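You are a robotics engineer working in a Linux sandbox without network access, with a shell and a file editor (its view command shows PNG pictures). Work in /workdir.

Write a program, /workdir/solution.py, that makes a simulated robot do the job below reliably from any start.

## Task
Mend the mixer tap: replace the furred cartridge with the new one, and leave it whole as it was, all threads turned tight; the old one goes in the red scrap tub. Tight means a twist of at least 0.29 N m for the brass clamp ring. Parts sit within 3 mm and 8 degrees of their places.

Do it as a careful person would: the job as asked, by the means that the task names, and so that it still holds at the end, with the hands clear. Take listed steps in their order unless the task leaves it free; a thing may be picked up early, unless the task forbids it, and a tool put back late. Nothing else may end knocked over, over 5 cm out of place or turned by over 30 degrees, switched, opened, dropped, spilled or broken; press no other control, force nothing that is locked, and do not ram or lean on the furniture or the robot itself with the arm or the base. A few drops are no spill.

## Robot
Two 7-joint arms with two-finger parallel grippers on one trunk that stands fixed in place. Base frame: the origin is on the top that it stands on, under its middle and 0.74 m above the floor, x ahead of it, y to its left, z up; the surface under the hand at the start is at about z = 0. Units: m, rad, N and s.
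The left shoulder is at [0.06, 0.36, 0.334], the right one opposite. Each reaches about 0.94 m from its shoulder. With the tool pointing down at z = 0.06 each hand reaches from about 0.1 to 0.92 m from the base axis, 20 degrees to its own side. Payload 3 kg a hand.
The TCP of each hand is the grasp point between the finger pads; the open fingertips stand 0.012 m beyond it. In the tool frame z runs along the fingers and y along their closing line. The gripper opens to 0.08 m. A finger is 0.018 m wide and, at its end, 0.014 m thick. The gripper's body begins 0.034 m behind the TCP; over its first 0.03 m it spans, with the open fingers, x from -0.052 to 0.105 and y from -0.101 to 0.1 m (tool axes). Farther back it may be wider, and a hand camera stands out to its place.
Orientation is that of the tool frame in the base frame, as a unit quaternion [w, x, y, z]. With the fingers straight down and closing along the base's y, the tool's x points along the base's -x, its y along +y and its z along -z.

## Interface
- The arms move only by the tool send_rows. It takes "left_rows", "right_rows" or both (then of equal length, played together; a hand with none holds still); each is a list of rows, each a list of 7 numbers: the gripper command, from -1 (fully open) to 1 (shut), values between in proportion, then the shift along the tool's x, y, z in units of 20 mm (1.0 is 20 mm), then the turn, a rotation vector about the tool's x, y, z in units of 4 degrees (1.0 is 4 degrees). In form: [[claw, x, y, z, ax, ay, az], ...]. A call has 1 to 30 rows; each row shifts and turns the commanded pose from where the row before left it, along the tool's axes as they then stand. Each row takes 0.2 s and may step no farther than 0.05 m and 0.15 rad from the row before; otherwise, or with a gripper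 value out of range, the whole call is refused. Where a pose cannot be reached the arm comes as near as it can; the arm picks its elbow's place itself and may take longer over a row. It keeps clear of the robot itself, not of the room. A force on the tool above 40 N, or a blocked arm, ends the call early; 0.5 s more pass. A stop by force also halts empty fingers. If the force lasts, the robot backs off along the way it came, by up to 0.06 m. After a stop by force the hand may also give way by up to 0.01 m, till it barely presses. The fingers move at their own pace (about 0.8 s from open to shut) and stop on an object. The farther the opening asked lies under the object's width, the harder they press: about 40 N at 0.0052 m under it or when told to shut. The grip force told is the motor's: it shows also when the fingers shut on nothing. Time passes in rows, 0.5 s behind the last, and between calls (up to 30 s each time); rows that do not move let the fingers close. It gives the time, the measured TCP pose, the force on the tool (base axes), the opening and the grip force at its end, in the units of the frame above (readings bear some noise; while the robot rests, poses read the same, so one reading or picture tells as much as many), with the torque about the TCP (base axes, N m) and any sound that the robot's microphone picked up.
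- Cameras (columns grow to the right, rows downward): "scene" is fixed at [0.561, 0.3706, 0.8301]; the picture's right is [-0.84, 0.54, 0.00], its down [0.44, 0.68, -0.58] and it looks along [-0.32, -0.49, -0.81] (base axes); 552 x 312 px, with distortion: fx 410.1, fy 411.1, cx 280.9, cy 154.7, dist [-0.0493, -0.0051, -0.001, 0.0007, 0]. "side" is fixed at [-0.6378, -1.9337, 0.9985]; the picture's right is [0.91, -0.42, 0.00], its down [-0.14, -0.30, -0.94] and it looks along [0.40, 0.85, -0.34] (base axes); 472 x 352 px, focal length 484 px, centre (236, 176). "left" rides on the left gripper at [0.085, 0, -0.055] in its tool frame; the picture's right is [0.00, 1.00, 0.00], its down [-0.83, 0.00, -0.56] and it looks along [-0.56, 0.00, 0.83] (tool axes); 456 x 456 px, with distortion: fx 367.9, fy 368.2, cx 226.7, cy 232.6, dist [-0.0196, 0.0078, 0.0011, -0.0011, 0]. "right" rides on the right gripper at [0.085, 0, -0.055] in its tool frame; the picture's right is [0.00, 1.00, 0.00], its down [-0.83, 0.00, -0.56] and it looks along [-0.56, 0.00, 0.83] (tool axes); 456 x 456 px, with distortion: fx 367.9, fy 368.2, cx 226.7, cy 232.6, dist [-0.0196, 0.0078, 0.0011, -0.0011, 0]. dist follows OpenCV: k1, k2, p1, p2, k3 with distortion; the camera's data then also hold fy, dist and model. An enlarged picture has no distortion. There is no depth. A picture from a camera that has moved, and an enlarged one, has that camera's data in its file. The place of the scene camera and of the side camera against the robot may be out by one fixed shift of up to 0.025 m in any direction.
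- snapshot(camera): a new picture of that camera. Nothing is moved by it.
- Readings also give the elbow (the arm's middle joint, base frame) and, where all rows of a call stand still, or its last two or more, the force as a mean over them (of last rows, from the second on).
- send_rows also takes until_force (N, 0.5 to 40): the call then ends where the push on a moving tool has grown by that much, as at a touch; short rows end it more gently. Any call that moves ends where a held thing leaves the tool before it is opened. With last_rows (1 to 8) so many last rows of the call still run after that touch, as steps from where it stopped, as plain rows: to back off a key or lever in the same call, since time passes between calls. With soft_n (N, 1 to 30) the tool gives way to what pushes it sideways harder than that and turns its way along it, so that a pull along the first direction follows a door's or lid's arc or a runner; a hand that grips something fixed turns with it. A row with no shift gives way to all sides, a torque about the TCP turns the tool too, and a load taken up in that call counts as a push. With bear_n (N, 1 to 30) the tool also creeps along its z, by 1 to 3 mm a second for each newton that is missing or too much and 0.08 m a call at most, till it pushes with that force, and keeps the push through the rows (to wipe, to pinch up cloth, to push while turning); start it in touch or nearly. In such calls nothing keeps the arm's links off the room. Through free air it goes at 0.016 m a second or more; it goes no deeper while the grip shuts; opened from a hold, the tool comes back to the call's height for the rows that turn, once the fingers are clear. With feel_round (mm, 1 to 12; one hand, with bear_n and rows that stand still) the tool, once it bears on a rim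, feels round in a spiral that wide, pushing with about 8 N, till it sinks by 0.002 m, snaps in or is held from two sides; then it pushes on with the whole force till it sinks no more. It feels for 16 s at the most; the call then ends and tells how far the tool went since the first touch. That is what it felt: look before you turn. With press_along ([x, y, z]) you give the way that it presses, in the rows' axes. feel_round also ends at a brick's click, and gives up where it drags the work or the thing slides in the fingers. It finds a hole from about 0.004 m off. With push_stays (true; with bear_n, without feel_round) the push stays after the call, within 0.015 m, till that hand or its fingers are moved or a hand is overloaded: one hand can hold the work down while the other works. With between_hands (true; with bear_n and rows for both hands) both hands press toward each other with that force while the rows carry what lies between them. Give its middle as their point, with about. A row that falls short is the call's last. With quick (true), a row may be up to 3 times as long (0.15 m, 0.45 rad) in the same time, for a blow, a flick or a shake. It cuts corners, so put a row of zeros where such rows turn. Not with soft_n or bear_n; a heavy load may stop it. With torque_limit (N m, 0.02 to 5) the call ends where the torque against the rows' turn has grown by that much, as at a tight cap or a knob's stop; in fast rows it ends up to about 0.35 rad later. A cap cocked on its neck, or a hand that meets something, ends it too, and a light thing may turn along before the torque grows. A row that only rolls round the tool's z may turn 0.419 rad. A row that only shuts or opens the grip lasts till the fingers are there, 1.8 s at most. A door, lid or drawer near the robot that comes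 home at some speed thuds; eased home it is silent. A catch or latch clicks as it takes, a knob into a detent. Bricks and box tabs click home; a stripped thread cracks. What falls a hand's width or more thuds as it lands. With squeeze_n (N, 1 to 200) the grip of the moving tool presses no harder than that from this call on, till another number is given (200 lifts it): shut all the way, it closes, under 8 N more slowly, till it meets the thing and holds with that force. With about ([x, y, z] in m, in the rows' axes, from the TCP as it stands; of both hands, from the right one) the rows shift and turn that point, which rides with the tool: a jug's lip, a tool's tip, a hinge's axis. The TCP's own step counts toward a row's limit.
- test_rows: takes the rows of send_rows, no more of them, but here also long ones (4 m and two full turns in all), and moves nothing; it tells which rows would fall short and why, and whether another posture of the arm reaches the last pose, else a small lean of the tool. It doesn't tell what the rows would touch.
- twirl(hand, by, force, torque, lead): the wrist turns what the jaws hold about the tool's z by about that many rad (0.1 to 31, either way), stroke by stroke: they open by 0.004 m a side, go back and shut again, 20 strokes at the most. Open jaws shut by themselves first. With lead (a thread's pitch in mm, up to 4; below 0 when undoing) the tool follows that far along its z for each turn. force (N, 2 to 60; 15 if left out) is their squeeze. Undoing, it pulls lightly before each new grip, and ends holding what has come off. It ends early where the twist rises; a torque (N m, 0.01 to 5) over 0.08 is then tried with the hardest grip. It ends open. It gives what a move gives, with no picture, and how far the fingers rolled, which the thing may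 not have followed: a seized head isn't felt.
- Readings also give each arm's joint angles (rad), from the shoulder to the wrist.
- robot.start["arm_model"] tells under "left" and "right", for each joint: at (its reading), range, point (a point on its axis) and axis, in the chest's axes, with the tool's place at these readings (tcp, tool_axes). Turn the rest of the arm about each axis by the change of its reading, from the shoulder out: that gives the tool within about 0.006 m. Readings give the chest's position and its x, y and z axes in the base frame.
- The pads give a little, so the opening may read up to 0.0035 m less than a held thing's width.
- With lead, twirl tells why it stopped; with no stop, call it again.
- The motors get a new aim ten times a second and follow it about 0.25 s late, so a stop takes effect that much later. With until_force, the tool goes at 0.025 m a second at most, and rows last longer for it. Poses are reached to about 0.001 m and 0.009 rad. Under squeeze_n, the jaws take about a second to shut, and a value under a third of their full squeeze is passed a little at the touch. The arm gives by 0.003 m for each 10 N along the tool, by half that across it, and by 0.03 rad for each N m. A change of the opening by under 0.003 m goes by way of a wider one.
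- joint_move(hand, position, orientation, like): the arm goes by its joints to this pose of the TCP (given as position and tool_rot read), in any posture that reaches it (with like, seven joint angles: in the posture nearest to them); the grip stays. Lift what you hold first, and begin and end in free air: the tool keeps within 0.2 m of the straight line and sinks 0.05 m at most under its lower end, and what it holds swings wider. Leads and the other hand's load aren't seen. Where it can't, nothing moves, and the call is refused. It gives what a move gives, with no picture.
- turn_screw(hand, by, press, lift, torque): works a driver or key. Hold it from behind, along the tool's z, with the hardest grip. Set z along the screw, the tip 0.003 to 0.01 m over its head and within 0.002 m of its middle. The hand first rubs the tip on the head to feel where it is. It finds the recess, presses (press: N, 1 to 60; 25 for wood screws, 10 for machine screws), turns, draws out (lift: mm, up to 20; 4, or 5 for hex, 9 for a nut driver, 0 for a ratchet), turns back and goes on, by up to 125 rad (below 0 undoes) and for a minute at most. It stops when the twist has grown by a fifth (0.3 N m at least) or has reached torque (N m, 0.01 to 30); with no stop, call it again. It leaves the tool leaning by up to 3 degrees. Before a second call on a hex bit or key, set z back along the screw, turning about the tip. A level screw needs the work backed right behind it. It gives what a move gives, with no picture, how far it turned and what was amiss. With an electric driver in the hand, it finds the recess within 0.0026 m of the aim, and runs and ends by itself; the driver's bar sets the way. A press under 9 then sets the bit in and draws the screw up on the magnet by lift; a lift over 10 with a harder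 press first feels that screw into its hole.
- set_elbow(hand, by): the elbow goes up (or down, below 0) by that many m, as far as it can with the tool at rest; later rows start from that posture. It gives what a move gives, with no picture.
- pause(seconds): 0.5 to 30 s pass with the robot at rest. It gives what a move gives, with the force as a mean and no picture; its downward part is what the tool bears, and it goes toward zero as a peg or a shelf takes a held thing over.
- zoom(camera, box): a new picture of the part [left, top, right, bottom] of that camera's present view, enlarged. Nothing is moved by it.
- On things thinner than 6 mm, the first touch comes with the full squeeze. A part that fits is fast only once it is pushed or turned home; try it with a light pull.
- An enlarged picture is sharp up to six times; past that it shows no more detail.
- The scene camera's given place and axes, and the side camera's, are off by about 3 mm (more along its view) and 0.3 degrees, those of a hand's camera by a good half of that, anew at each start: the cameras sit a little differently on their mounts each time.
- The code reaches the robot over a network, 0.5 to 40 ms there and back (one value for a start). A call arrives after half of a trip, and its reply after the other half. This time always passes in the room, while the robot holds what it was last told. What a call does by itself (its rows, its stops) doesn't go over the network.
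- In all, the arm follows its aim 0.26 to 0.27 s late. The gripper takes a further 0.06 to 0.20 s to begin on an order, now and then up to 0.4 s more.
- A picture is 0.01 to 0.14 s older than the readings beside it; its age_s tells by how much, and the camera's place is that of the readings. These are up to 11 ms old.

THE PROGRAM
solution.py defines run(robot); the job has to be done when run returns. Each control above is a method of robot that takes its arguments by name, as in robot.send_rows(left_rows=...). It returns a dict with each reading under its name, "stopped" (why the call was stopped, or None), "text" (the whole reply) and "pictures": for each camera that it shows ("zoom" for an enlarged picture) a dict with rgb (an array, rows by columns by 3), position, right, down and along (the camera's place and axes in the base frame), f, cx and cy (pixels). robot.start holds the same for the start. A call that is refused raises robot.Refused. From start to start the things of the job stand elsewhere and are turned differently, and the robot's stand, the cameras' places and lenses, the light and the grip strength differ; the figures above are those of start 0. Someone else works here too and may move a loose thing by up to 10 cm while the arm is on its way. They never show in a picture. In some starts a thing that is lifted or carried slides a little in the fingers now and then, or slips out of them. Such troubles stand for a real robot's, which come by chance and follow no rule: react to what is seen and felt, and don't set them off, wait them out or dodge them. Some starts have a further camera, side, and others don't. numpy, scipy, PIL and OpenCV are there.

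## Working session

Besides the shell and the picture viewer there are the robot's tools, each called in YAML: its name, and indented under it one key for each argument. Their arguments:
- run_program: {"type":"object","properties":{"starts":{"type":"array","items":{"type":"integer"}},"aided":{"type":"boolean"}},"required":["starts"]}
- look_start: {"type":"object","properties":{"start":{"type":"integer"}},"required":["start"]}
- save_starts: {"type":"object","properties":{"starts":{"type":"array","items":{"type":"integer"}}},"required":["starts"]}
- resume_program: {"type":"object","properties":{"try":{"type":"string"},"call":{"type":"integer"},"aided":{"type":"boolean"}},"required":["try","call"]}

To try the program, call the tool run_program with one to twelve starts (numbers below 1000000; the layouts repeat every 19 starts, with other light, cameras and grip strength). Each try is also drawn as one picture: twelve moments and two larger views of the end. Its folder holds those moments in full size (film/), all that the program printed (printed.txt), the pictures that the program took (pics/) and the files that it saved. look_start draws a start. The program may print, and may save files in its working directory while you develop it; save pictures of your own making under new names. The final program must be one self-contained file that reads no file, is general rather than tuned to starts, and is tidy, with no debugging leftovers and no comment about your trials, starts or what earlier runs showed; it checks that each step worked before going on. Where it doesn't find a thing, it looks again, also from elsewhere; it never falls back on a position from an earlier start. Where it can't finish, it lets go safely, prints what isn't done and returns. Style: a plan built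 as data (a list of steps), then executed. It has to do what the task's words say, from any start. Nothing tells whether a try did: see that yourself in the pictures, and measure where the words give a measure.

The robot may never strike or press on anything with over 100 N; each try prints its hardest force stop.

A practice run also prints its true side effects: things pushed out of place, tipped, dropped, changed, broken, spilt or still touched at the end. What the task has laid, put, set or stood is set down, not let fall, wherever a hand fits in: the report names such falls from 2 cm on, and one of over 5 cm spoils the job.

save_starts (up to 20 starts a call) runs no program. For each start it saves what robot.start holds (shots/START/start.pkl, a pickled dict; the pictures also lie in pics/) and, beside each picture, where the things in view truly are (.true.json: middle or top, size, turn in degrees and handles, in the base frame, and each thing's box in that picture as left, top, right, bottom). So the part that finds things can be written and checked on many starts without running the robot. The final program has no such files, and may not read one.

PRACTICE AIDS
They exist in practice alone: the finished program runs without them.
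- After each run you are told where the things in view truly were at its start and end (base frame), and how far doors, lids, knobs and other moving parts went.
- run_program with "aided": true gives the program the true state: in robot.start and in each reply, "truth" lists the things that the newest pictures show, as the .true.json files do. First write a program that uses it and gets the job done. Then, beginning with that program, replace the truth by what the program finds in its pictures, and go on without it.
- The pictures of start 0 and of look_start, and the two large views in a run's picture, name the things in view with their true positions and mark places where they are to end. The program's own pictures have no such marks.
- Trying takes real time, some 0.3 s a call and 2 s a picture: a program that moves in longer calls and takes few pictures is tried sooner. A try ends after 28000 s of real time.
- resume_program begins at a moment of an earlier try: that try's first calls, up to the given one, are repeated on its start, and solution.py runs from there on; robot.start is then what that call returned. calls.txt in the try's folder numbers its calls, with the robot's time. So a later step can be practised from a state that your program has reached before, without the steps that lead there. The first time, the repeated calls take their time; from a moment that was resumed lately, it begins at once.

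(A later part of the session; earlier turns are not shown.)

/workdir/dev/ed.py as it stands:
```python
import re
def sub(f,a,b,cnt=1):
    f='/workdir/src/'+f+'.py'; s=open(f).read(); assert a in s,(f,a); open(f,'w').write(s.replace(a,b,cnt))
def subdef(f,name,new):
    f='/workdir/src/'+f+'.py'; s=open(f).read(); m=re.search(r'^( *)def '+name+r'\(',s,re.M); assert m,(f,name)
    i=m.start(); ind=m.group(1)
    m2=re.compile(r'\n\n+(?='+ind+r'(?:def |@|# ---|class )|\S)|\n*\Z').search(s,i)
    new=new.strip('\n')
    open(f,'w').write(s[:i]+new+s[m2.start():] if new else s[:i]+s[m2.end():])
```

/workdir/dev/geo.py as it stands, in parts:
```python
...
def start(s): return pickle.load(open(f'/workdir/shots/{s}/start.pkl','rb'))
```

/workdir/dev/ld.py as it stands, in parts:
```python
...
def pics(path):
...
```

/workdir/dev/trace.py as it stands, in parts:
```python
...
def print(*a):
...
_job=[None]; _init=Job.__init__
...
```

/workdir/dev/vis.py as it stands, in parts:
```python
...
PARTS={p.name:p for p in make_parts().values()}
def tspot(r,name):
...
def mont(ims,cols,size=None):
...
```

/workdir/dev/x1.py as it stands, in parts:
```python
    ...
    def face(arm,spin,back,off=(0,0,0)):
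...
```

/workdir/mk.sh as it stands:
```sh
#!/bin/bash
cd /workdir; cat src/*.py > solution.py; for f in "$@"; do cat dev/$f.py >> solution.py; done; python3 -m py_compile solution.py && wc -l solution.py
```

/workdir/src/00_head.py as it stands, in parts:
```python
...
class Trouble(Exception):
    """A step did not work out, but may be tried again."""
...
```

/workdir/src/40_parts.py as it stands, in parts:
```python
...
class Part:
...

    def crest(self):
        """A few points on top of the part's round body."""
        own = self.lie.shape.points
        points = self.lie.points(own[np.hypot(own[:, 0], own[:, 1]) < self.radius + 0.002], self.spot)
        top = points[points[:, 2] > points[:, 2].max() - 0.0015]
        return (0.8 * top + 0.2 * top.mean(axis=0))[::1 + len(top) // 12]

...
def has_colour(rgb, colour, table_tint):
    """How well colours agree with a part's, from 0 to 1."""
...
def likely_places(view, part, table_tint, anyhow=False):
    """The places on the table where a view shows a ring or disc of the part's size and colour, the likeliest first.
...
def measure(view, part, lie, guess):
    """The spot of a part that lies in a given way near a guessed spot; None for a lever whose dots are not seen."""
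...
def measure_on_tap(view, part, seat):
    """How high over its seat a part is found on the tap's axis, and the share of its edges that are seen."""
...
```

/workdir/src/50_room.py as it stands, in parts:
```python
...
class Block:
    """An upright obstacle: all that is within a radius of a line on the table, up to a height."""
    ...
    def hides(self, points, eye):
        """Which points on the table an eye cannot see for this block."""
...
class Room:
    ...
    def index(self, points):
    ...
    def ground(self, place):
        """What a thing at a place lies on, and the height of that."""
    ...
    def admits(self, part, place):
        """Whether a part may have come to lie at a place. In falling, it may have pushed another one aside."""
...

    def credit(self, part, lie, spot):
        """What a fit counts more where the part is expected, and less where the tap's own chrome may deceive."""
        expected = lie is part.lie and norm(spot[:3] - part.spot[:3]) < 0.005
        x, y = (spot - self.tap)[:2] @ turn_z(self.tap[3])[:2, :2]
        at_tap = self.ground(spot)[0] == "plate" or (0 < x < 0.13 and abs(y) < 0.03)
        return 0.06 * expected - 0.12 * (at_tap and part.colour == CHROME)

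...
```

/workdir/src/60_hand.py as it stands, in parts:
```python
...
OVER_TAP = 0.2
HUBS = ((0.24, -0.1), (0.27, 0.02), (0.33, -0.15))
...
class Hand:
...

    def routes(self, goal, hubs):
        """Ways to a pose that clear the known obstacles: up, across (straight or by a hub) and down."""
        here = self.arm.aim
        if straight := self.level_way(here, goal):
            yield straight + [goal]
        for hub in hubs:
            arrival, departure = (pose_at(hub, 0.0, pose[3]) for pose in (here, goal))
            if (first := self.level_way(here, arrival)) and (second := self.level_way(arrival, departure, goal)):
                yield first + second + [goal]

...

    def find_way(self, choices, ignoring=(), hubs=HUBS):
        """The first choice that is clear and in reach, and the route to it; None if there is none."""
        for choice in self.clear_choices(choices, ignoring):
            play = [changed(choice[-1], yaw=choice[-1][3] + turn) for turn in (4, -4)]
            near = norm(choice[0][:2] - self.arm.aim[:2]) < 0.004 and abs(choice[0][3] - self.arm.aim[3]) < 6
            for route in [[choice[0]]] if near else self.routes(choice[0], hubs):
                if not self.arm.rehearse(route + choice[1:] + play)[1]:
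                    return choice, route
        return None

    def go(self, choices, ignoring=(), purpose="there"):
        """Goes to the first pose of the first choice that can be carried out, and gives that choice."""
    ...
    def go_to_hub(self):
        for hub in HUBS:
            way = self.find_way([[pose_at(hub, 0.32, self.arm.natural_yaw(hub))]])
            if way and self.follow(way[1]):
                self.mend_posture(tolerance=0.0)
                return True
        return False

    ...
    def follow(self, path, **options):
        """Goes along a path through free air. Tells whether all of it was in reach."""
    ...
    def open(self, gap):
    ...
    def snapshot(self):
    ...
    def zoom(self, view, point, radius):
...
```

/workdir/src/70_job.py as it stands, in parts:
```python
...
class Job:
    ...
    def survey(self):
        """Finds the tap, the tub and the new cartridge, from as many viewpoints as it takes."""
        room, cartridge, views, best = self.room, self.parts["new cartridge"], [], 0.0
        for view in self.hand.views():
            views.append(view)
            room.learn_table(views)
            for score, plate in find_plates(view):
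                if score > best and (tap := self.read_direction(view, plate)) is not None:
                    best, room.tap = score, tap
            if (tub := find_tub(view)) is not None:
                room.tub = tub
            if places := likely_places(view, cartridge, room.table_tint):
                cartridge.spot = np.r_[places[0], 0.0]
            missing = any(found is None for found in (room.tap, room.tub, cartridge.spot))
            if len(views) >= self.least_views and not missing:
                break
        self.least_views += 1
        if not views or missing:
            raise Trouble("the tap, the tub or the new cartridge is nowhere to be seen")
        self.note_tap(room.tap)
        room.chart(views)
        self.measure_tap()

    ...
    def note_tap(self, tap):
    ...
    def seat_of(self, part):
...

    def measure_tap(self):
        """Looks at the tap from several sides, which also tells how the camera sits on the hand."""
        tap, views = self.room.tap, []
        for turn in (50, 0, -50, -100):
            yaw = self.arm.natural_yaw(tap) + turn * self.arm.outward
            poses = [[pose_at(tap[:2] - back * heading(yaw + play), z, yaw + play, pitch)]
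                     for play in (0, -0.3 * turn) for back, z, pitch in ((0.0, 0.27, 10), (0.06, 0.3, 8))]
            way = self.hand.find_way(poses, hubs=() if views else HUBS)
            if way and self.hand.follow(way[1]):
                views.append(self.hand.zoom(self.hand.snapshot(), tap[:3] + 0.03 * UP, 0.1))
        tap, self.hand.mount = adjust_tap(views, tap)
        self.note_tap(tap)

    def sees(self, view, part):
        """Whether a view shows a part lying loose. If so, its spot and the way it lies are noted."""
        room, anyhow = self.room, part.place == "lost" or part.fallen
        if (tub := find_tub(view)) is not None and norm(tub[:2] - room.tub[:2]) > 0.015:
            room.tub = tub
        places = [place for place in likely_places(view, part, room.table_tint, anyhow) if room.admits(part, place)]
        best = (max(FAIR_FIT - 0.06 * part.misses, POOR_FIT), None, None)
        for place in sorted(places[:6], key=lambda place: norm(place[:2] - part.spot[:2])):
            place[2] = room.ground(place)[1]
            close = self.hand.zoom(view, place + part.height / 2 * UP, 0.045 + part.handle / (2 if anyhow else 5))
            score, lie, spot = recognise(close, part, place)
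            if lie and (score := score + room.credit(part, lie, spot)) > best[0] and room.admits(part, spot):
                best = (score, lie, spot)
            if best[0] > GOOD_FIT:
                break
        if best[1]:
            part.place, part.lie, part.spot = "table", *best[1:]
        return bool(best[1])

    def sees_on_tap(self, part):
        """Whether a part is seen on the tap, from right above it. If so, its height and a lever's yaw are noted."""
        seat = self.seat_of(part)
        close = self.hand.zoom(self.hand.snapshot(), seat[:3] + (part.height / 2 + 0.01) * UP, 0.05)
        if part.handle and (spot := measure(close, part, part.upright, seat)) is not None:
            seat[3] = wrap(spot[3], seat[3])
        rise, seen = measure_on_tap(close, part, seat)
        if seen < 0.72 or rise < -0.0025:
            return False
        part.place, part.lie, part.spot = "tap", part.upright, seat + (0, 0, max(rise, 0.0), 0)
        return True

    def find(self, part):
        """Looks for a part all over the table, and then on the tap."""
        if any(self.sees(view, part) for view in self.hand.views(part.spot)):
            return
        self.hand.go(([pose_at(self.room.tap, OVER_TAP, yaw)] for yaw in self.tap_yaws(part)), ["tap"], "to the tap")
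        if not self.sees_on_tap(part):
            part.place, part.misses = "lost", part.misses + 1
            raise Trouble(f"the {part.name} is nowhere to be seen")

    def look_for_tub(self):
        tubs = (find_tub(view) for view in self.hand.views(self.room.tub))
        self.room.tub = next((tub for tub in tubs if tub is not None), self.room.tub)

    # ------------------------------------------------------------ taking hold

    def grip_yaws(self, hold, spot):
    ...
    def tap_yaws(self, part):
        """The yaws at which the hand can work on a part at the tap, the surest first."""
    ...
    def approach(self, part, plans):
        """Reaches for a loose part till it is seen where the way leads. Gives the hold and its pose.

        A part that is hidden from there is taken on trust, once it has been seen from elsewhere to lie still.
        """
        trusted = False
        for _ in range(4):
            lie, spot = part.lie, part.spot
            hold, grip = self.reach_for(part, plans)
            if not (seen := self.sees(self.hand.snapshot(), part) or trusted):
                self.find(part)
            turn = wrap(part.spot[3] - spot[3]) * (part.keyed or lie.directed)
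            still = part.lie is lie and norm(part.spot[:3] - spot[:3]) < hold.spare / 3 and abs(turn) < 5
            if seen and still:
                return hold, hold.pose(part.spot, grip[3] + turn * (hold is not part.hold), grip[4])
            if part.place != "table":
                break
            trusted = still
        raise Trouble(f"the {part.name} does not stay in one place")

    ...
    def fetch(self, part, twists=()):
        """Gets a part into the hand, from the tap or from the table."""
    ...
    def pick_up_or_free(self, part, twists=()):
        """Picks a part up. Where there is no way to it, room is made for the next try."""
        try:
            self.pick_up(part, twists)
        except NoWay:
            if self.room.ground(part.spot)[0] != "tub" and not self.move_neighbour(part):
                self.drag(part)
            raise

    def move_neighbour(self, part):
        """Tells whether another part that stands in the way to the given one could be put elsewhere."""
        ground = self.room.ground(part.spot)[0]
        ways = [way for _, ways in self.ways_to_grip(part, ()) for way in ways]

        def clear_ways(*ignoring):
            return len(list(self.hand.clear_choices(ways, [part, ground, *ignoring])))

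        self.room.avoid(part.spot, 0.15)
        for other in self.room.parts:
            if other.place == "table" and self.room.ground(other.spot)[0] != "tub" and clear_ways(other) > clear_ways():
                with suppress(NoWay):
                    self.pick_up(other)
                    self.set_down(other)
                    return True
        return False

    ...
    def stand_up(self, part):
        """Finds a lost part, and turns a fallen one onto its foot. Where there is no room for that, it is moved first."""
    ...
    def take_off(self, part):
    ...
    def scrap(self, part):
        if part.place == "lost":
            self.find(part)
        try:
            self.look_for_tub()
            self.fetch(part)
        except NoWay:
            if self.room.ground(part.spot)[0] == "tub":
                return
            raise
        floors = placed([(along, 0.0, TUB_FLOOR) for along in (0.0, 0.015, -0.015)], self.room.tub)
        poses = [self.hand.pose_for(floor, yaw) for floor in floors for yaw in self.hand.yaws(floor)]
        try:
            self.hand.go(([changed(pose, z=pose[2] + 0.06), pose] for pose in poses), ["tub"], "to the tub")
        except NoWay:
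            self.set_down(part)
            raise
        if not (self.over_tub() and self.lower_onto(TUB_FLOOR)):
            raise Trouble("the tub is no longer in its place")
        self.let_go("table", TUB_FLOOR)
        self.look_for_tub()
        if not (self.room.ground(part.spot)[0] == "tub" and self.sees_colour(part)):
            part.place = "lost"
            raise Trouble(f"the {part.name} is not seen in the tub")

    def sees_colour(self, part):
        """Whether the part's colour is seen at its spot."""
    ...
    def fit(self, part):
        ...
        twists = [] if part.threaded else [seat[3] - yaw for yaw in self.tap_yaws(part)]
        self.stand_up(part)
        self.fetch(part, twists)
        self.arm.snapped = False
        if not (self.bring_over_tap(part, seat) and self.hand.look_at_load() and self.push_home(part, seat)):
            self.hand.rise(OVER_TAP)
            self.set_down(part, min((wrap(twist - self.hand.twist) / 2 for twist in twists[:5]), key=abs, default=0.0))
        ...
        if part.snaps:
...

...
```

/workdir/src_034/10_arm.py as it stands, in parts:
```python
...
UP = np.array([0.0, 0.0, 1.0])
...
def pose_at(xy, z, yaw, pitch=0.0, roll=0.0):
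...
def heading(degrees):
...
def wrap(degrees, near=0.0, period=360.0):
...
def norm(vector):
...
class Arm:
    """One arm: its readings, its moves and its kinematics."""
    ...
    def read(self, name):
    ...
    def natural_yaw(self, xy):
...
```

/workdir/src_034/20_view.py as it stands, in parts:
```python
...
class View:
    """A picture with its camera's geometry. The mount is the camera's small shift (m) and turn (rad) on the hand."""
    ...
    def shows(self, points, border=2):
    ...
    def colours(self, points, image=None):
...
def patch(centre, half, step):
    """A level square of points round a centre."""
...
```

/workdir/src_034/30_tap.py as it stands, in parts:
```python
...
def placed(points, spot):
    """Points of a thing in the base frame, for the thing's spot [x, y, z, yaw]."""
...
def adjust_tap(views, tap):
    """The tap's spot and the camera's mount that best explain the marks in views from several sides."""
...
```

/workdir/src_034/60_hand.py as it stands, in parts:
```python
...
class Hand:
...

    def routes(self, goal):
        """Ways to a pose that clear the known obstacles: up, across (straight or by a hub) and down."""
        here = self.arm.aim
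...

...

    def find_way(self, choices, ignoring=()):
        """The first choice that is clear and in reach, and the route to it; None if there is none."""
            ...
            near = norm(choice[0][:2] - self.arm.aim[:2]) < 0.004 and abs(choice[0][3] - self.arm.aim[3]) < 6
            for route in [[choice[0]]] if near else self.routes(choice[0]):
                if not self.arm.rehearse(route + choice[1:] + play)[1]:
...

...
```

```bash
cd /workdir && python3 - <<'EOF'
exec(open('dev/ed.py').read())
sub('60_hand','def routes(self, goal, hubs):','def routes(self, goal):')
sub('60_hand','''        for hub in hubs:
            arrival''','''        for hub in HUBS:
            arrival''')
sub('60_hand','def find_way(self, choices, ignoring=(), hubs=HUBS):','def find_way(self, choices, ignoring=()):')
sub('60_hand','self.routes(choice[0], hubs):','self.routes(choice[0]):')
subdef('70_job','measure_tap','''
    def measure_tap(self):
        """Looks at the tap from several sides, as far round as there is room. That also tells how the camera sits."""
        tap, views = self.room.tap, []
        for turn in (50, 0, -50, -100):
            yaw = self.arm.natural_yaw(tap) + turn * self.arm.outward
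            choices = [[pose_at(tap[:2] - back * heading(yaw + play), z, yaw + play, pitch)]
                       for play in (0, -0.3 * turn) for back, z, pitch in ((0.0, 0.27, 10), (0.06, 0.3, 8))]
            choice, route = self.hand.find_way(choices) or (None, None)
            if choice and self.hand.follow(route):
                views.append(self.hand.zoom(self.hand.snapshot(), tap[:3] + 0.03 * UP, 0.1))
            if turn < 0 and choice is not choices[0]:
                break
        tap, self.hand.mount = adjust_tap(views, tap)
        self.note_tap(tap)
''')
subdef('70_job','find','''
    def find(self, part):
        """Looks for a part all over the table and on the tap; on the tap first, if it was lost over it."""
        def on_table():
            return any(self.sees(view, part) for view in self.hand.views(part.spot))

        def on_tap():
            self.hand.go(([pose_at(self.room.tap, OVER_TAP, yaw)] for yaw in self.tap_yaws(part)), ["tap"], "to the tap")
            return self.sees_on_tap(part)

        over_tap = norm(part.spot[:2] - self.room.tap[:2]) < 0.03
        if not (on_tap() or on_table() if over_tap else on_table() or on_tap()):
            part.place, part.misses = "lost", part.misses + 1
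            raise Trouble(f"the {part.name} is nowhere to be seen")
''')
sub('70_job','''        places = [place for place in likely_places(view, part, room.table_tint, anyhow) if room.admits(part, place)]
''','''        places = [place for place in likely_places(view, part, room.table_tint, anyhow)
                  if room.admits(part, place) and not room.behind_tap(place, view.eye)]
''')
sub('50_room','''    def credit(self''','''    def behind_tap(self, place, eye):
        """Whether an eye that looks toward a place sees the tap instead, or what lies on it."""
        return Block(self.tap[:2], self.tap[:2], 0.012, 0.16).hides(place + 0.02 * UP, eye)

    def credit(self''')
sub('70_job','''            turn = wrap(part.spot[3] - spot[3]) * (part.keyed or lie.directed)
''','''            turn = wrap(part.spot[3] - spot[3]) * (lie.directed or (part.keyed and not self.in_tub(part)))
''')
sub('70_job','''        self.stand_up(part)
        self.fetch(part, twists)
''','''        self.stand_up(part)
        if self.in_tub(part):
            self.take_off(part)
        self.fetch(part, twists)
''')
sub('70_job','''    def measure_tap(self):''','''    def in_tub(self, part):
        return part.place == "table" and self.room.ground(part.spot)[0] == "tub"

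    def measure_tap(self):''')
sub('70_job','if self.room.ground(part.spot)[0] != "tub" and not self.move_neighbour(part):','if not self.in_tub(part) and not self.move_neighbour(part):')
sub('70_job','if other.place == "table" and self.room.ground(other.spot)[0] != "tub" and clear_ways','if other.place == "table" and not self.in_tub(other) and clear_ways')
sub('70_job','''            if self.room.ground(part.spot)[0] == "tub":
                return''','''            if self.in_tub(part):
                return''')
sub('70_job','if not (self.room.ground(part.spot)[0] == "tub" and self.sees_colour(part)):','if not (self.in_tub(part) and self.sees_colour(part)):')
EOF
./mk.sh trace inj; grep -n "measure_on_tap" runs/03[3-6]*/log.txt | awk -F'measure_on_tap' '{print $2}' | cut -c1-110 | sort | awk '{print}' | tail -70
```

```text
2090 solution.py
 brass clamp ring rise 4.2 seen 0.82 true (array([ 0.06, -0.2 ,  0.11, 19.  ]), 0)
 brass clamp ring rise 4.2 seen 0.85 true (array([ 0.01, -0.2 ,  0.11, 60.  ]), 0)
 brass clamp ring rise 4.3 seen 0.86 true (array([   0.34,    0.  ,    0.11, -151.  ]), 0)
 brass clamp ring rise 4.5 seen 0.81 true (array([ 0.01, -0.2 ,  0.11,  5.  ]), 0)
 brass clamp ring rise 4.5 seen 0.84 true (array([   0.34,    0.  ,    0.11, -151.  ]), 0)
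 brass clamp ring rise 4.5 seen 0.87 true (array([   0.34,    0.  ,    0.11, -172.  ]), 0)
 brass clamp ring rise 4.6 seen 0.84 true (array([ 0.01, -0.15,  0.11,  4.  ]), 0)
 brass clamp ring rise 4.6 seen 0.85 true (array([   0.34,    0.  ,    0.11, -152.  ]), 0)
 brass clamp ring rise 4.6 seen 0.87 true (array([  0.34,   0.  ,   0.11, -93.  ]), 0)
 brass clamp ring rise 4.8 seen 0.86 true (array([ 0.01, -0.2 ,  0.11, 47.  ]), 0)
 brass clamp ring rise 4.8 seen 0.87 true (array([ 0.01, -0.2 ,  0.11, 45.  ]), 0)
 brass clamp ring rise 4.9 seen 0.81 true (array([ 0.01, -0.15,  0.11, 40.  ]), 0)
 brass clamp ring rise 4.9 seen 0.83 true (array([ 0.01, -0.2 ,  0.11, 85.  ]), 0)
 chrome dome rise 0.5 seen 0.89 true (array([ 0.01 , -0.15 ,  0.103, -2.   ]), 0)
 chrome dome rise 0.7 seen 0.91 true (array([   0.34 ,    0.   ,    0.103, -179.   ]), 0)
 chrome dome rise 0.7 seen 0.92 true (array([   0.34 ,    0.   ,    0.103, -188.   ]), 0)
 chrome dome rise 0.7 seen 0.92 true (array([ 0.01 , -0.2  ,  0.103, -7.   ]), 0)
 chrome dome rise 0.7 seen 0.94 true (array([   0.34 ,    0.   ,    0.103, -179.   ]), 0)
 chrome dome rise 0.9 seen 0.89 true (array([   0.34 ,    0.   ,    0.103, -175.   ]), 0)
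 chrome dome rise 0.9 seen 0.9 true (array([  0.01 ,  -0.15 ,   0.103, -17.   ]), 0)
 chrome dome rise 0.9 seen 0.9 true (array([ 0.01 , -0.2  ,  0.103, -4.   ]), 0)
 chrome dome rise 0.9 seen 0.94 true (array([   0.34 ,    0.   ,    0.103, -191.   ]), 0)
 chrome dome rise 1.0 seen 0.88 true (array([ 0.01 , -0.2  ,  0.103, -2.   ]), 0)
 chrome dome rise 1.0 seen 0.9 true (array([   0.29 ,    0.15 ,    0.103, -136.   ]), 0)
 chrome dome rise 1.3 seen 0.88 true (array([  0.06 ,  -0.2  ,   0.103, -80.   ]), 0)
 chrome dome rise 1.6 seen 0.87 true (array([ 0.01 , -0.2  ,  0.103, 89.   ]), 0)
 furred cartridge rise -6.5 seen 0.76 true (array([   0.194,   -0.106,   -0.005, -251.   ]), 90)
 furred cartridge rise -7.1 seen 0.69 true (array([   0.194,   -0.106,   -0.005, -251.   ]), 90)
 lever rise -0.0 seen 0.89 true (array([   0.3405,    0.0006,    0.139 , -179.    ]), 0)
 lever rise -0.1 seen 0.94 true (array([ 0.0595, -0.1996,  0.139 ,  1.    ]), 0)
 lever rise -0.2 seen 0.9 true (array([ 0.0095, -0.2004,  0.139 , -1.    ]), 0)
 lever rise -0.3 seen 0.96 true (array([ 0.0095, -0.2006,  0.139 ,  1.    ]), 0)
 lever rise -0.4 seen 0.91 true (array([   0.2905,    0.1504,    0.139 , -181.    ]), 0)
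 lever rise 0.1 seen 0.94 true (array([   0.3405,    0.0006,    0.139 , -179.    ]), 0)
 lever rise 0.1 seen 0.94 true (array([   0.3405,    0.0006,    0.139 , -179.    ]), 0)
 lever rise 0.2 seen 1.0 true (array([ 0.0105, -0.2   ,  0.139 ,  0.    ]), 0)
 lever rise 0.3 seen 0.87 true (array([   0.3405,    0.0006,    0.139 , -179.    ]), 0)
 lever rise 0.3 seen 0.94 true (array([ 0.0105, -0.15  ,  0.139 ,  0.    ]), 0)
 lever rise 0.7 seen 0.89 true (array([ 0.0605, -0.1996,  0.132 ,  1.    ]), 5)
 lever rise 1.0 seen 0.93 true (array([   0.3405,   -0.0004,    0.139 , -179.    ]), 0)
 lever rise 1.1 seen 0.98 true (array([ 0.0095, -0.2   ,  0.139 ,  0.    ]), 0)
 lever rise 1.3 seen 0.94 true (array([ 0.0095, -0.1494,  0.139 , -1.    ]), 0)
 new cartridge rise -0.0 seen 0.92 true (array([   0.338,    0.   ,    0.081, -180.   ]), 0)
 new cartridge rise -0.0 seen 0.93 true (array([   0.289,    0.15 ,    0.081, -179.   ]), 0)
 new cartridge rise -0.1 seen 0.91 true (array([   0.289,    0.15 ,    0.081, -180.   ]), 0)
 new cartridge rise -0.1 seen 0.93 true (array([   0.339,    0.   ,    0.081, -180.   ]), 0)
 new cartridge rise -0.5 seen 0.92 true (array([ 0.012, -0.15 ,  0.081,  1.   ]), 0)
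 new cartridge rise -0.6 seen 0.94 true (array([   0.339,    0.001,    0.081, -180.   ]), 0)
 new cartridge rise 0.0 seen 0.89 true (array([ 0.012, -0.2  ,  0.081,  0.   ]), 0)
 new cartridge rise 0.1 seen 0.92 true (array([   0.339,    0.   ,    0.081, -179.   ]), 0)
 new cartridge rise 0.2 seen 0.89 true (array([ 0.011, -0.15 ,  0.081,  0.   ]), 0)
 new cartridge rise 0.2 seen 0.91 true (array([ 0.011, -0.2  ,  0.081,  1.   ]), 0)
 new cartridge rise 0.5 seen 0.93 true (array([ 0.012, -0.2  ,  0.081,  1.   ]), 0)
 new cartridge rise 0.5 seen 0.94 true (array([   0.339,   -0.001,    0.081, -179.   ]), 0)
 new cartridge rise 0.6 seen 0.92 true (array([ 0.011, -0.2  ,  0.081,  0.   ]), 0)
 new cartridge rise 0.6 seen 0.93 true (array([ 0.061, -0.201,  0.081,  0.   ]), 0)
 new cartridge rise 0.7 seen 0.91 true (array([ 0.012, -0.2  ,  0.081,  0.   ]), 0)
 red stop ring rise -0.1 seen 0.81 true (array([ 0.01 , -0.2  ,  0.121, -5.   ]), 0)
 red stop ring rise -0.3 seen 0.87 true (array([   0.341,    0.001,    0.121, -180.   ]), 0)
 red stop ring rise 0.1 seen 0.82 true (array([   0.34 ,    0.001,    0.121, -179.   ]), 0)
 red stop ring rise 0.1 seen 0.82 true (array([ 0.01 , -0.15 ,  0.121,  0.   ]), 0)
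 red stop ring rise 0.1 seen 0.86 true (array([   0.339,    0.   ,    0.121, -180.   ]), 0)
 red stop ring rise 0.3 seen 0.85 true (array([   0.291,    0.15 ,    0.121, -180.   ]), 0)
 red stop ring rise 0.3 seen 0.86 true (array([   0.34 ,    0.   ,    0.121, -180.   ]), 0)
 red stop ring rise 0.4 seen 0.84 true (array([ 0.01 , -0.2  ,  0.121, 78.   ]), 0)
 red stop ring rise 0.4 seen 0.85 true (array([  0.01 ,  -0.201,   0.121, -25.   ]), 0)
 red stop ring rise 0.5 seen 0.87 true (array([ 0.01 , -0.2  ,  0.121,  1.   ]), 0)
 red stop ring rise 0.6 seen 0.85 true (array([   0.34 ,    0.   ,    0.121, -180.   ]), 0)
 red stop ring rise 0.6 seen 0.87 true (array([ 0.009, -0.15 ,  0.121,  0.   ]), 0)
 red stop ring rise 0.7 seen 0.84 true (array([ 0.059, -0.201,  0.121, 14.   ]), 0)
```

```bash
cd /workdir && cat > /tmp/n.py <<'EOF'
exec(open('dev/off.py').read())
import glob,collections
order=['new cartridge','brass clamp ring','red stop ring','chrome dome','lever']
res=collections.defaultdict(list)
for d in sorted(glob.glob('runs/03[3-6]_*')):
    for r in pics(d[5:]):
        if r['kind']=='zoom' and r['tag'].startswith('sees_on_tap'):
            name=r['tag'][12:]
            if name not in order[:-1]: continue
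            nxt=PARTS[order[order.index(name)+1]]
            rise,seen=measure_on_tap(View(r['pic'],r['mount']),nxt,r['tap']+(0,0,nxt.seat,0))
            res[nxt.name].append((round(seen,2),round(1000*rise,1)))
for k,v in res.items(): print(k,[(float(a),float(b)) for a,b in sorted(v)[::-1][:12]])
EOF
python3 /tmp/n.py
```

```text
brass clamp ring [(0.76, -3.5), (0.76, -5.2), (0.75, -0.4), (0.7, 1.0), (0.7, -0.3), (0.7, -2.9), (0.7, -3.6), (0.68, -2.4), (0.67, -0.9), (0.67, -2.0), (0.66, 0.2), (0.66, -1.3)]
red stop ring [(0.64, 8.5), (0.64, 6.8), (0.64, 6.4), (0.62, 8.3), (0.62, 5.0), (0.61, 7.9), (0.61, 7.5), (0.61, 7.1), (0.59, 8.2), (0.59, 5.5), (0.58, 6.4), (0.58, 5.0)]
chrome dome [(0.77, -2.7), (0.74, -3.2), (0.73, -3.6), (0.72, -1.3), (0.72, -3.9), (0.72, -4.4), (0.71, -1.9), (0.7, -1.8), (0.68, -4.5), (0.67, -1.3), (0.66, -1.9), (0.66, -2.5)]
lever [(0.55, -7.1), (0.5, -2.5), (0.49, -6.0), (0.45, -5.1), (0.43, -5.6), (0.42, -7.4), (0.42, -8.8), (0.41, -6.1), (0.41, -6.8), (0.4, -2.6), (0.37, -4.6), (0.34, -3.9)]
```

```bash
cd /workdir && cat > /tmp/n.py <<'EOF'
exec(open('dev/off.py').read())
import glob,collections
order=['new cartridge','brass clamp ring','red stop ring','chrome dome','lever']
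res=collections.defaultdict(list)
def col(v,part,spot,tint_):
    inner,outer,h=part.face
    pts=np.array([[*(r*heading(a)),h] for r in np.linspace(max(inner,0.6*outer),outer,4) for a in range(0,360,10)])+spot[:3]
    return float(has_colour(v.colours(pts),part.colour,tint_).mean())
for d in sorted(glob.glob('runs/029_*')+glob.glob('runs/03[0-6]_*')):
    try: P=pics(d[5:])
    except Exception: continue
    for r in P:
        if r['kind']=='zoom' and r['tag'].startswith('sees_on_tap'):
            name=r['tag'][12:]
            if name not in order: continue
            t=tspot(r,name)
            if t is None or t[2]<0.07: continue
            v=View(r['pic'],r['mount'])
            for k,nm in ((0,name),(1,(order+[None])[order.index(name)+1])):
                if nm is None: continue
                p=PARTS[nm]; seat=r['tap']+(0,0,p.seat,0)
                rise,seen=measure_on_tap(v,p,seat)
                res[nm,'absent' if k else 'there'].append((seen,col(v,p,seat+(0,0,max(rise,0),0),r['tint'])))
for k,v in sorted(res.items()): v=np.array(v); print(k,len(v),'seen',np.percentile(v[:,0],[0,5,50,95,100]),'colour',np.percentile(v[:,1],[0,5,50,95,100]))
EOF
python3 /tmp/n.py
```

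```text
('brass clamp ring', 'absent') 19 seen [0.62 0.62 0.7  0.76 0.76] colour [0.21 0.22 0.24 0.26 0.26]
('brass clamp ring', 'there') 37 seen [0.79 0.81 0.85 0.87 0.87] colour [0.75 0.78 0.83 0.85 0.86]
('chrome dome', 'absent') 17 seen [0.64 0.66 0.7  0.75 0.77] colour [0.03 0.03 0.14 0.28 0.28]
('chrome dome', 'there') 17 seen [0.87 0.87 0.9  0.94 0.94] colour [0.77 0.77 0.79 0.82 0.82]
('lever', 'absent') 17 seen [0.34 0.34 0.42 0.52 0.55] colour [0.2  0.2  0.66 0.86 0.86]
('lever', 'there') 19 seen [0.71 0.82 0.92 0.98 1.  ] colour [0.97 0.97 0.98 1.   1.  ]
('new cartridge', 'there') 19 seen [0.89 0.89 0.92 0.94 0.94] colour [0.81 0.83 0.93 0.96 0.96]
('red stop ring', 'absent') 37 seen [0.52 0.52 0.57 0.64 0.64] colour [0. 0. 0. 0. 0.]
('red stop ring', 'there') 17 seen [0.81 0.81 0.85 0.87 0.87] colour [0.63 0.64 0.66 0.67 0.67]
```

```bash
cd /workdir && python3 - <<'EOF'
exec(open('dev/ed.py').read())
subdef('70_job','sees_on_tap','''
    def sees_on_tap(self, part):
        """Whether a part is seen on the tap, from right above it. If so, its height and a lever's yaw are noted."""
        spot = self.seat_of(part)
        close = self.hand.zoom(self.hand.snapshot(), spot[:3] + (part.height / 2 + 0.01) * UP, 0.05)
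        if part.handle and (turned := measure(close, part, part.upright, spot)) is not None:
            spot[3] = wrap(turned[3], spot[3])
        rise, seen = measure_on_tap(close, part, spot)
        spot[2] += max(rise, 0.0)
        if seen < 0.66 or rise < -0.0025 or self.colour_share(close, part, part.rim(spot)) < 0.4:
            return False
        part.place, part.lie, part.spot = "tap", part.upright, spot
        return True

    def colour_share(self, view, part, points):
        return has_colour(view.colours(points), part.colour, self.room.table_tint).mean()
''')
subdef('70_job','sees_colour','')
sub('70_job','''        if not (self.in_tub(part) and self.sees_colour(part)):
''','''        around = patch(part.spot[:3] + 0.02 * UP, 0.03, 0.002)
        if not self.in_tub(part) or self.colour_share(self.hand.snapshot(), part, around) < 0.06:
''')
sub('40_parts','''    def crest(self):''','''    def rim(self, spot):
        """Points on the outer part of the upright part's face."""
        inner, outer, height = self.face
        radii = np.linspace(max(inner, 0.6 * outer), outer, 4)
        return placed([[*(radius * heading(angle)), height] for radius in radii for angle in range(0, 360, 10)], spot)

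    def crest(self):''')
EOF
./mk.sh trace inj; cat > /tmp/n.py <<'EOF'
exec(open('dev/off.py').read())
import glob,collections
p=PARTS['furred cartridge']
for d in sorted(glob.glob('runs/029_*')+glob.glob('runs/03[0-6]_*')):
    try: P=pics(d[5:])
    except Exception: continue
    out=[]
    for r in P:
        t=tspot(r,p.name)
        if t is None or r['tr'][p.name]['tilt']>3 or r['held']==p.name or r['tint'] is None: continue
        v=View(r['pic'],r['mount']); b=tspot(r,'brass clamp ring')
        if t[2]>0.07 and (b is None or b[2]>0.07): continue
        if r['kind']=='zoom' and v.shows(t[:3]+0.035*UP,60) and norm(v.eye[:2]-t[:2])<0.12 and v.eye[2]-t[2]<0.3: out.append((round(t[2],2),round(float(has_colour(v.colours(p.rim(t)),p.colour,r['tint']).mean()),2)))
    if out: print(d,[(float(a),b) for a,b in out[:6]])
EOF
python3 /tmp/n.py; grep -n "sees_colour\|^$" src/70_job.py | awk -F: '$2==""{if(p==$1-1)print "double blank",$1; p=$1} $2!=""'
```

```text
2096 solution.py
runs/029_start19 [(0.0, 0.98)]
runs/034_start40 [(0.0, 0.98)]
runs/035_start30 [(0.0, 0.99)]
runs/036_start33 [(0.0, 0.98)]
runs/036_start39 [(0.0, 0.98), (0.0, 0.98)]
double blank 1
double blank 13
double blank 17
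double blank 23
```

```bash
cd /workdir && for f in runs/0[123]*/log.txt; do awk -v f=$f '/SLIP MADE/{m=1} /left the tool/{l=$0} /has left the fingers|has slid/{if(!m){sub(/F \[.*/,"",l); print f, $0, "|", l}; m=0; l=""}' $f; done | sed -E 's/ +/ /g; s/runs\///; s/\/log.txt//' | cut -c1-200
```

```text
021_start0 [432 575s] ## the lever has left the fingers | [432 575s] send 15 [0.4712 0.1968 0.1996] [-11.9 -0.3 0. ] 
021_start12 [483 600s] ## the lever has left the fingers | [483 600s] send 10 [0.3409 0.0086 0.2003] [-3.1 0. 0.7] 
022_start26 [228 294s] ## the new cartridge has left the fingers | [228 294s] send 21 [0.3703 0.2046 0.2016] [8.7 0.1 0.1] 
022_start26 [246 313s] ## the new cartridge has left the fingers | 
027_start12 [41 51s] ## x the lever has left the fingers | [40 49s] send 13 [ 0.3153 -0.0245 0.3198] [-18.9 0.1 0.1] 
029_start31 [192 259s] ## the furred cartridge has left the fingers | [191 257s] send 13 [ 0.1064 -0.1327 0.2001] [-84. 0.6 0.1] 
029_start32 [411 524s] ## the red stop ring has left the fingers | [411 524s] send 4 [0.4585 0.0587 0.0631] [-6.9 0.2 0.3] 
029_start35 [647 626s] ## the lever has left the fingers | [646 624s] send 10 [ 0.3405 -0.1128 0.1993] [-20.7 -0.4 -0.3] 
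031_start31 [188 253s] ## the furred cartridge has left the fingers | [187 252s] send 13 [ 0.1052 -0.1333 0.2005] [-83.8 0.3 -0.2] 
033_start4 [675 723s] ## the red stop ring has left the fingers | [674 722s] send 3 [ 0.1228 -0.0738 0.0639] [-49.3 -0.1 -0.2] 
034_start40 [578 707s] ## the lever has left the fingers | [578 707s] send 4 [ 0.2781 -0.201 0.0653] [-78.2 -0.1 0.2] 
036_start41 [161 224s] ## the brass clamp ring has left the fingers | [160 223s] send 3 [0.3402 0.0006 0.1865] [-52.1 0.1 0.1] 
```

```bash
cd /workdir && cat > dev/inj2.py <<'EOF'


# ======== development: slips made on purpose over the tap
import random
_send=Arm.send; _rng=[None]; _left=[3]; _done=set()
def _slipping(s,rows,**o):
    j=_job[0]
    if _rng[0] is None: _rng[0]=random.Random(int(1e5*s.robot.start['left_position'][0])+int(1e5*s.robot.start['right_position'][1]))
    p=j.hand.held
    if s.side=='left' and p and _left[0] and not o and s.claw==1 and norm(s.aim[:2]-j.room.tap[:2])<0.012 and s.aim[2]>0.16:
        up=len(rows)>=2 and rows[-1][3]<-0.35 and abs(rows[-1][1])+abs(rows[-1][2])<0.05
        still=len(rows)==2 and not any(rows[0][1:])
        if (up or still) and (p.name,up) not in _done:
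            _done.add((p.name,up))
            if _rng[0].random()<(0.4 if up else 0.3):
                _left[0]-=1
                rows=[r if i<len(rows)-1 else [1-(j.hand.opening+0.014)/0.04]+r[1:] for i,r in enumerate(rows)]
                _send(s,rows+[[rows[-1][0],0,0,0,0,0,0]]*3); _send(s,[[1,0,0,0,0,0,0]],squeeze_n=200); print('  SLIP MADE '+p.name+(' going up' if up else ' over the tap')); return
    _send(s,rows,**o)
Arm.send=_slipping
EOF
./mk.sh trace inj2
```

```text
2101 solution.py
```

run_program:
  starts: [41,23,20,12,27,16]
  aided: true

```text
start 41: the program ran to its end; ended at 884 s after 654 calls; force stops 0; side effects: none; picture: runs/037_start41/film.png
truly, at the start (base frame, m): new cartridge middle [0.389, -0.231, 0.036], turned -69.0 degrees; chrome dome middle [0.34, 0.0, 0.12], turned -90.0 degrees; mixer lever middle [0.306, 0.0, 0.155], turned -90.0 degrees; red scrap tub top [0.055, -0.16, 0.004], turned 96.0 degrees; leaflet middle [0.579, 0.107, 0.133], turned -102.0 degrees
truly, at the end (base frame, m): new cartridge middle [0.338, 0.0, 0.117], turned -90.0 degrees; chrome dome middle [0.34, 0.0, 0.12], turned -88.0 degrees; mixer lever middle [0.307, 0.001, 0.155], turned -91.0 degrees; red scrap tub top [0.055, -0.16, 0.004], turned 96.0 degrees; leaflet middle [0.65, 0.088, 0.133], turned -95.0 degrees; red scrap tub middle [0.055, -0.16, 0.02], turned -84.0 degrees
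  tightened to 0.39 N m
  the lever has left the fingers
  the lever has left the fingers
  the fingers did not get round the lever
The tap is mended.

start 23: the program ran to its end; ended at 400 s after 344 calls; force stops 0; side effects: none; picture: runs/037_start23/film.png
truly, at the start (base frame, m): new cartridge middle [0.123, -0.122, 0.036], turned 133.0 degrees; chrome dome middle [0.01, -0.2, 0.12], turned 90.0 degrees; mixer lever middle [0.043, -0.2, 0.155], turned 90.0 degrees; red scrap tub top [0.295, -0.04, 0.004], turned -84.0 degrees; red scrap tub middle [0.295, -0.04, 0.02], turned 96.0 degrees
truly, at the end (base frame, m): new cartridge middle [0.123, -0.122, 0.036], turned 133.0 degrees; red stop ring middle [0.179, 0.04, 0.005], turned 125.0 degrees; brass clamp ring middle [0.299, 0.101, 0.008], turned 122.0 degrees; chrome dome middle [0.24, -0.18, 0.017], turned 103.0 degrees; mixer lever middle [0.346, -0.241, 0.017], turned 52.0 degrees; furred cartridge middle [0.025, -0.212, 0.134], turned 32.0 degrees; red scrap tub top [0.295, -0.04, 0.004], turned -84.0 degrees; leaflet middle [-0.238, -0.164, 0.133], turned 90.0 degrees; red scrap tub middle [0.295, -0.04, 0.02], turned 96.0 degrees
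  SLIP MADE furred cartridge going up
  the furred cartridge has left the fingers
  the fingers did not get round the furred cartridge
  the fingers did not get round the furred cartridge
  the fingers did not get round the furred cartridge
  the fingers did not get round the furred cartridge
  the fingers did not find the furred cartridge
  the fingers did not get round the furred cartridge
  the fingers did not get round the furred cartridge
Not done: put the furred cartridge in the scrap tub; look at the new cartridge; fit the new cartridge; set the brass clamp ring on its thread; tighten the brass clamp ring; fit the red stop ring; fit the chrome dome; fit the lever; take the hand away

start 20: the program ran to its end; ended at 687 s after 832 calls; force stops 0; side effects: none; picture: runs/037_start20/film.png
truly, at the start (base frame, m): new cartridge middle [0.236, 0.018, 0.036], turned -62.0 degrees; chrome dome middle [0.06, -0.2, 0.12], turned 90.0 degrees; mixer lever middle [0.093, -0.2, 0.155], turned 90.0 degrees; red scrap tub top [0.345, -0.04, 0.004], turned -84.0 degrees; red scrap tub middle [0.345, -0.04, 0.02], turned 96.0 degrees
truly, at the end (base frame, m): new cartridge middle [0.079, -0.195, 0.134], turned 96.0 degrees; brass clamp ring middle [0.381, 0.098, 0.008], turned 140.0 degrees; chrome dome middle [0.24, -0.141, 0.017], turned 80.0 degrees; mixer lever middle [0.352, -0.212, 0.017], turned 70.0 degrees; furred cartridge middle [0.346, -0.042, 0.04], turned 109.0 degrees; red scrap tub top [0.345, -0.04, 0.004], turned -84.0 degrees
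  SLIP MADE new cartridge over the tap
  the new cartridge has left the fingers
  the new cartridge is nowhere to be seen
  the new cartridge is nowhere to be seen
  the new cartridge is nowhere to be seen
  the new cartridge is nowhere to be seen
  the new cartridge is nowhere to be seen
  the new cartridge is nowhere to be seen
  the new cartridge is nowhere to be seen
Not done: fit the new cartridge; set the brass clamp ring on its thread; tighten the brass clamp ring; fit the red stop ring; fit the chrome dome; fit the lever; take the hand away

start 12: the program ran to its end; ended at 755 s after 605 calls; force stops 0; side effects: none; picture: runs/037_start12/film.png
truly, at the start (base frame, m): new cartridge middle [0.22, -0.116, 0.036], turned -130.0 degrees; chrome dome middle [0.34, 0.0, 0.12], turned -90.0 degrees; mixer lever middle [0.306, 0.0, 0.155], turned -90.0 degrees; red scrap tub top [0.055, -0.16, 0.004], turned 96.0 degrees; leaflet middle [0.589, 0.084, 0.133], turned -104.0 degrees
truly, at the end (base frame, m): new cartridge middle [0.339, 0.0, 0.117], turned -89.0 degrees; chrome dome middle [0.34, 0.0, 0.12], turned -86.0 degrees; mixer lever middle [0.307, 0.0, 0.155], turned -89.0 degrees; furred cartridge middle [0.056, -0.161, 0.04], turned -128.0 degrees; red scrap tub top [0.055, -0.16, 0.004], turned 96.0 degrees; leaflet middle [0.597, 0.083, 0.133], turned -102.0 degrees; red scrap tub middle [0.055, -0.16, 0.02], turned -84.0 degrees
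  SLIP MADE new cartridge over the tap
  the new cartridge has left the fingers
  tightened to 0.42 N m
The tap is mended.

start 27: the program ran to its end; ended at 881 s after 719 calls; force stops 0; side effects: none; picture: runs/037_start27/film.png
truly, at the start (base frame, m): new cartridge middle [0.123, -0.042, 0.036], turned -95.0 degrees; chrome dome middle [0.01, -0.15, 0.12], turned 90.0 degrees; mixer lever middle [0.043, -0.15, 0.155], turned 90.0 degrees; red scrap tub top [0.295, 0.01, 0.004], turned -84.0 degrees
truly, at the end (base frame, m): new cartridge middle [0.012, -0.149, 0.117], turned 90.0 degrees; chrome dome middle [0.01, -0.15, 0.12], turned 90.0 degrees; mixer lever middle [0.043, -0.15, 0.155], turned 91.0 degrees; red scrap tub top [0.295, 0.01, 0.004], turned -84.0 degrees; leaflet middle [-0.262, -0.186, 0.133], turned 93.0 degrees; red scrap tub middle [0.295, 0.01, 0.02], turned 96.0 degrees
  tightened to 0.38 N m
  SLIP MADE red stop ring over the tap
  the red stop ring has left the fingers
  the red stop ring has to be taken anew
  the lever has to be taken anew
  SLIP MADE lever over the tap
  the lever has left the fingers
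The tap is mended.

start 16: the program ran to its end; ended at 998 s after 807 calls; force stops 0; side effects: none; picture: runs/037_start16/film.png
truly, at the start (base frame, m): new cartridge middle [0.214, -0.228, 0.036], turned 3.0 degrees; chrome dome middle [0.34, 0.0, 0.12], turned -90.0 degrees; mixer lever middle [0.306, 0.0, 0.155], turned -90.0 degrees; red scrap tub top [0.055, -0.16, 0.004], turned 96.0 degrees; leaflet middle [0.52, 0.096, 0.133], turned -92.0 degrees
truly, at the end (base frame, m): new cartridge middle [0.214, -0.228, 0.036], turned 3.0 degrees; red stop ring middle [0.32, 0.14, 0.005], turned -86.0 degrees; brass clamp ring middle [0.2, 0.081, 0.008], turned -66.0 degrees; chrome dome middle [0.199, -0.079, 0.017], turned -120.0 degrees; mixer lever middle [0.359, -0.174, 0.017], turned -140.0 degrees; furred cartridge middle [0.346, 0.011, 0.142], turned -87.0 degrees; red scrap tub top [0.055, -0.16, 0.004], turned 96.0 degrees; leaflet middle [0.52, 0.096, 0.133], turned -92.0 degrees; red scrap tub middle [0.055, -0.16, 0.02], turned -84.0 degrees
  SLIP MADE red stop ring going up
  the red stop ring has left the fingers
  SLIP MADE furred cartridge going up
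  the furred cartridge has left the fingers
  the fingers did not find the furred cartridge
  the fingers did not find the furred cartridge
  the fingers did not find the furred cartridge
  the fingers did not find the furred cartridge
  the fingers did not find the furred cartridge
  the fingers did not find the furred cartridge
  the fingers did not find the furred cartridge
Not done: put the furred cartridge in the scrap tub; look at the new cartridge; fit the new cartridge; set the brass clamp ring on its thread; tighten the brass clamp ring; fit the red stop ring; fit the chrome dome; fit the lever; take the hand away
```

```bash
cd /workdir; python3 dev/sm.py 037 -v | grep -A22 -E "start(41)" | cut -c1-200; grep -n "leaflet" runs/037_start41/log.txt runs/037_start12/log.txt| head; for s in 23 20 16; do grep -E "measure_on_tap (furred|new)" runs/037_start$s/log.txt | head -3; done; ls runs/037_start23/film; cat > /tmp/v.py <<'EOF'
exec(open('dev/off.py').read())
ims=[]
for s in (23,20,16):
    P=[r for r in pics(f'037_start{s}') if r['kind']=='zoom' and r['tag'].startswith('sees_on_tap') and 'cartridge' in r['tag']]
    ims+=[P[0]['pic']['rgb'].astype(np.uint8),P[-1]['pic']['rgb'].astype(np.uint8)]
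    for r in (P[0],P[-1]): print(s,{k:(v['centre'],v['tilt'],v['foot_top_z']) for k,v in r['tr'].items() if 'cartridge' in k})
mont(ims[::2]+ims[1::2],3,400)
EOF
python3 /tmp/v.py
```

```text
== 037_start41
   [407 497s] ## tightened to 0.39 N m
   [493 603s] ## the lever has left the fingers
   [552 703s] ## the fingers did not get round the lever
   [602 793s] MOVED mixer lever [0.289, -0.193, 0.012] -> [0.303, -0.189, 0.045] -162.0 tilt 98
   [603 797s] MOVED mixer lever [0.303, -0.189, 0.045] -> [0.303, -0.189, 0.023] -162.0 tilt 98
   [604 798s] MOVED mixer lever [0.303, -0.189, 0.023] -> [0.305, -0.192, 0.017] 105.0 tilt 90
   [607 805s] MOVED mixer lever [0.304, -0.188, 0.017] -> [0.303, -0.19, 0.054] 23.0 tilt 41
   [608 810s] MOVED mixer lever [0.303, -0.19, 0.054] -> [0.302, -0.189, 0.025] 23.0 tilt 41
   [609 811s] MOVED mixer lever [0.302, -0.189, 0.025] -> [0.303, -0.192, 0.015] 33.0 tilt 44
   [610 816s] MOVED mixer lever [0.303, -0.192, 0.015] -> [0.285, -0.192, 0.017] 28.0 tilt 0
   times 0 3 32 65 94 121 232 274 279 319 358 502 538 577 879 654 884s | tests failed 14
[240 278s] measure_on_tap furred cartridge rise 1.9 seen 0.74 true (array([ 0.03 , -0.196,  0.097, -2.   ]), 64)
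[315 363s] measure_on_tap furred cartridge rise 6.2 seen 0.71 true (array([  0.029,  -0.209,   0.096, -42.   ]), 62)
[334 360s] measure_on_tap new cartridge rise -2.4 seen 0.41 true (array([ 0.079, -0.195,  0.099,  6.   ]), 73)
[405 408s] measure_on_tap new cartridge rise -5.7 seen 0.44 true (array([ 0.079, -0.195,  0.099,  6.   ]), 73)
[477 456s] measure_on_tap new cartridge rise -6.0 seen 0.41 true (array([ 0.079, -0.195,  0.099,  6.   ]), 73)
[211 275s] measure_on_tap furred cartridge rise -7.4 seen 0.84 true (array([   0.346,    0.011,    0.098, -177.   ]), 31)
00_0s.png
01_27s.png
02_45s.png
03_69s.png
04_93s.png
05_120s.png
06_143s.png
07_180s.png
08_225s.png
09_282s.png
10_332s.png
11_400s.png
23 {'new cartridge': ([0.123, -0.122, 0.036], 0, [0.0, 0.073]), 'furred cartridge': ([0.03, -0.196, 0.135], 64, [0.097, 0.174])}
23 {'new cartridge': ([0.123, -0.122, 0.036], 0, [0.0, 0.073]), 'furred cartridge': ([0.029, -0.209, 0.136], 62, [0.096, 0.175])}
20 {'new cartridge': ([0.079, -0.195, 0.134], 73, [0.099, 0.169])}
20 {'new cartridge': ([0.079, -0.195, 0.134], 73, [0.099, 0.169])}
16 {'new cartridge': ([0.214, -0.228, 0.036], 0, [0.0, 0.073]), 'furred cartridge': ([0.346, 0.011, 0.142], 31, [0.098, 0.186])}
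16 {'new cartridge': ([0.214, -0.228, 0.036], 0, [0.0, 0.073]), 'furred cartridge': ([0.346, 0.011, 0.142], 31, [0.098, 0.186])}
```

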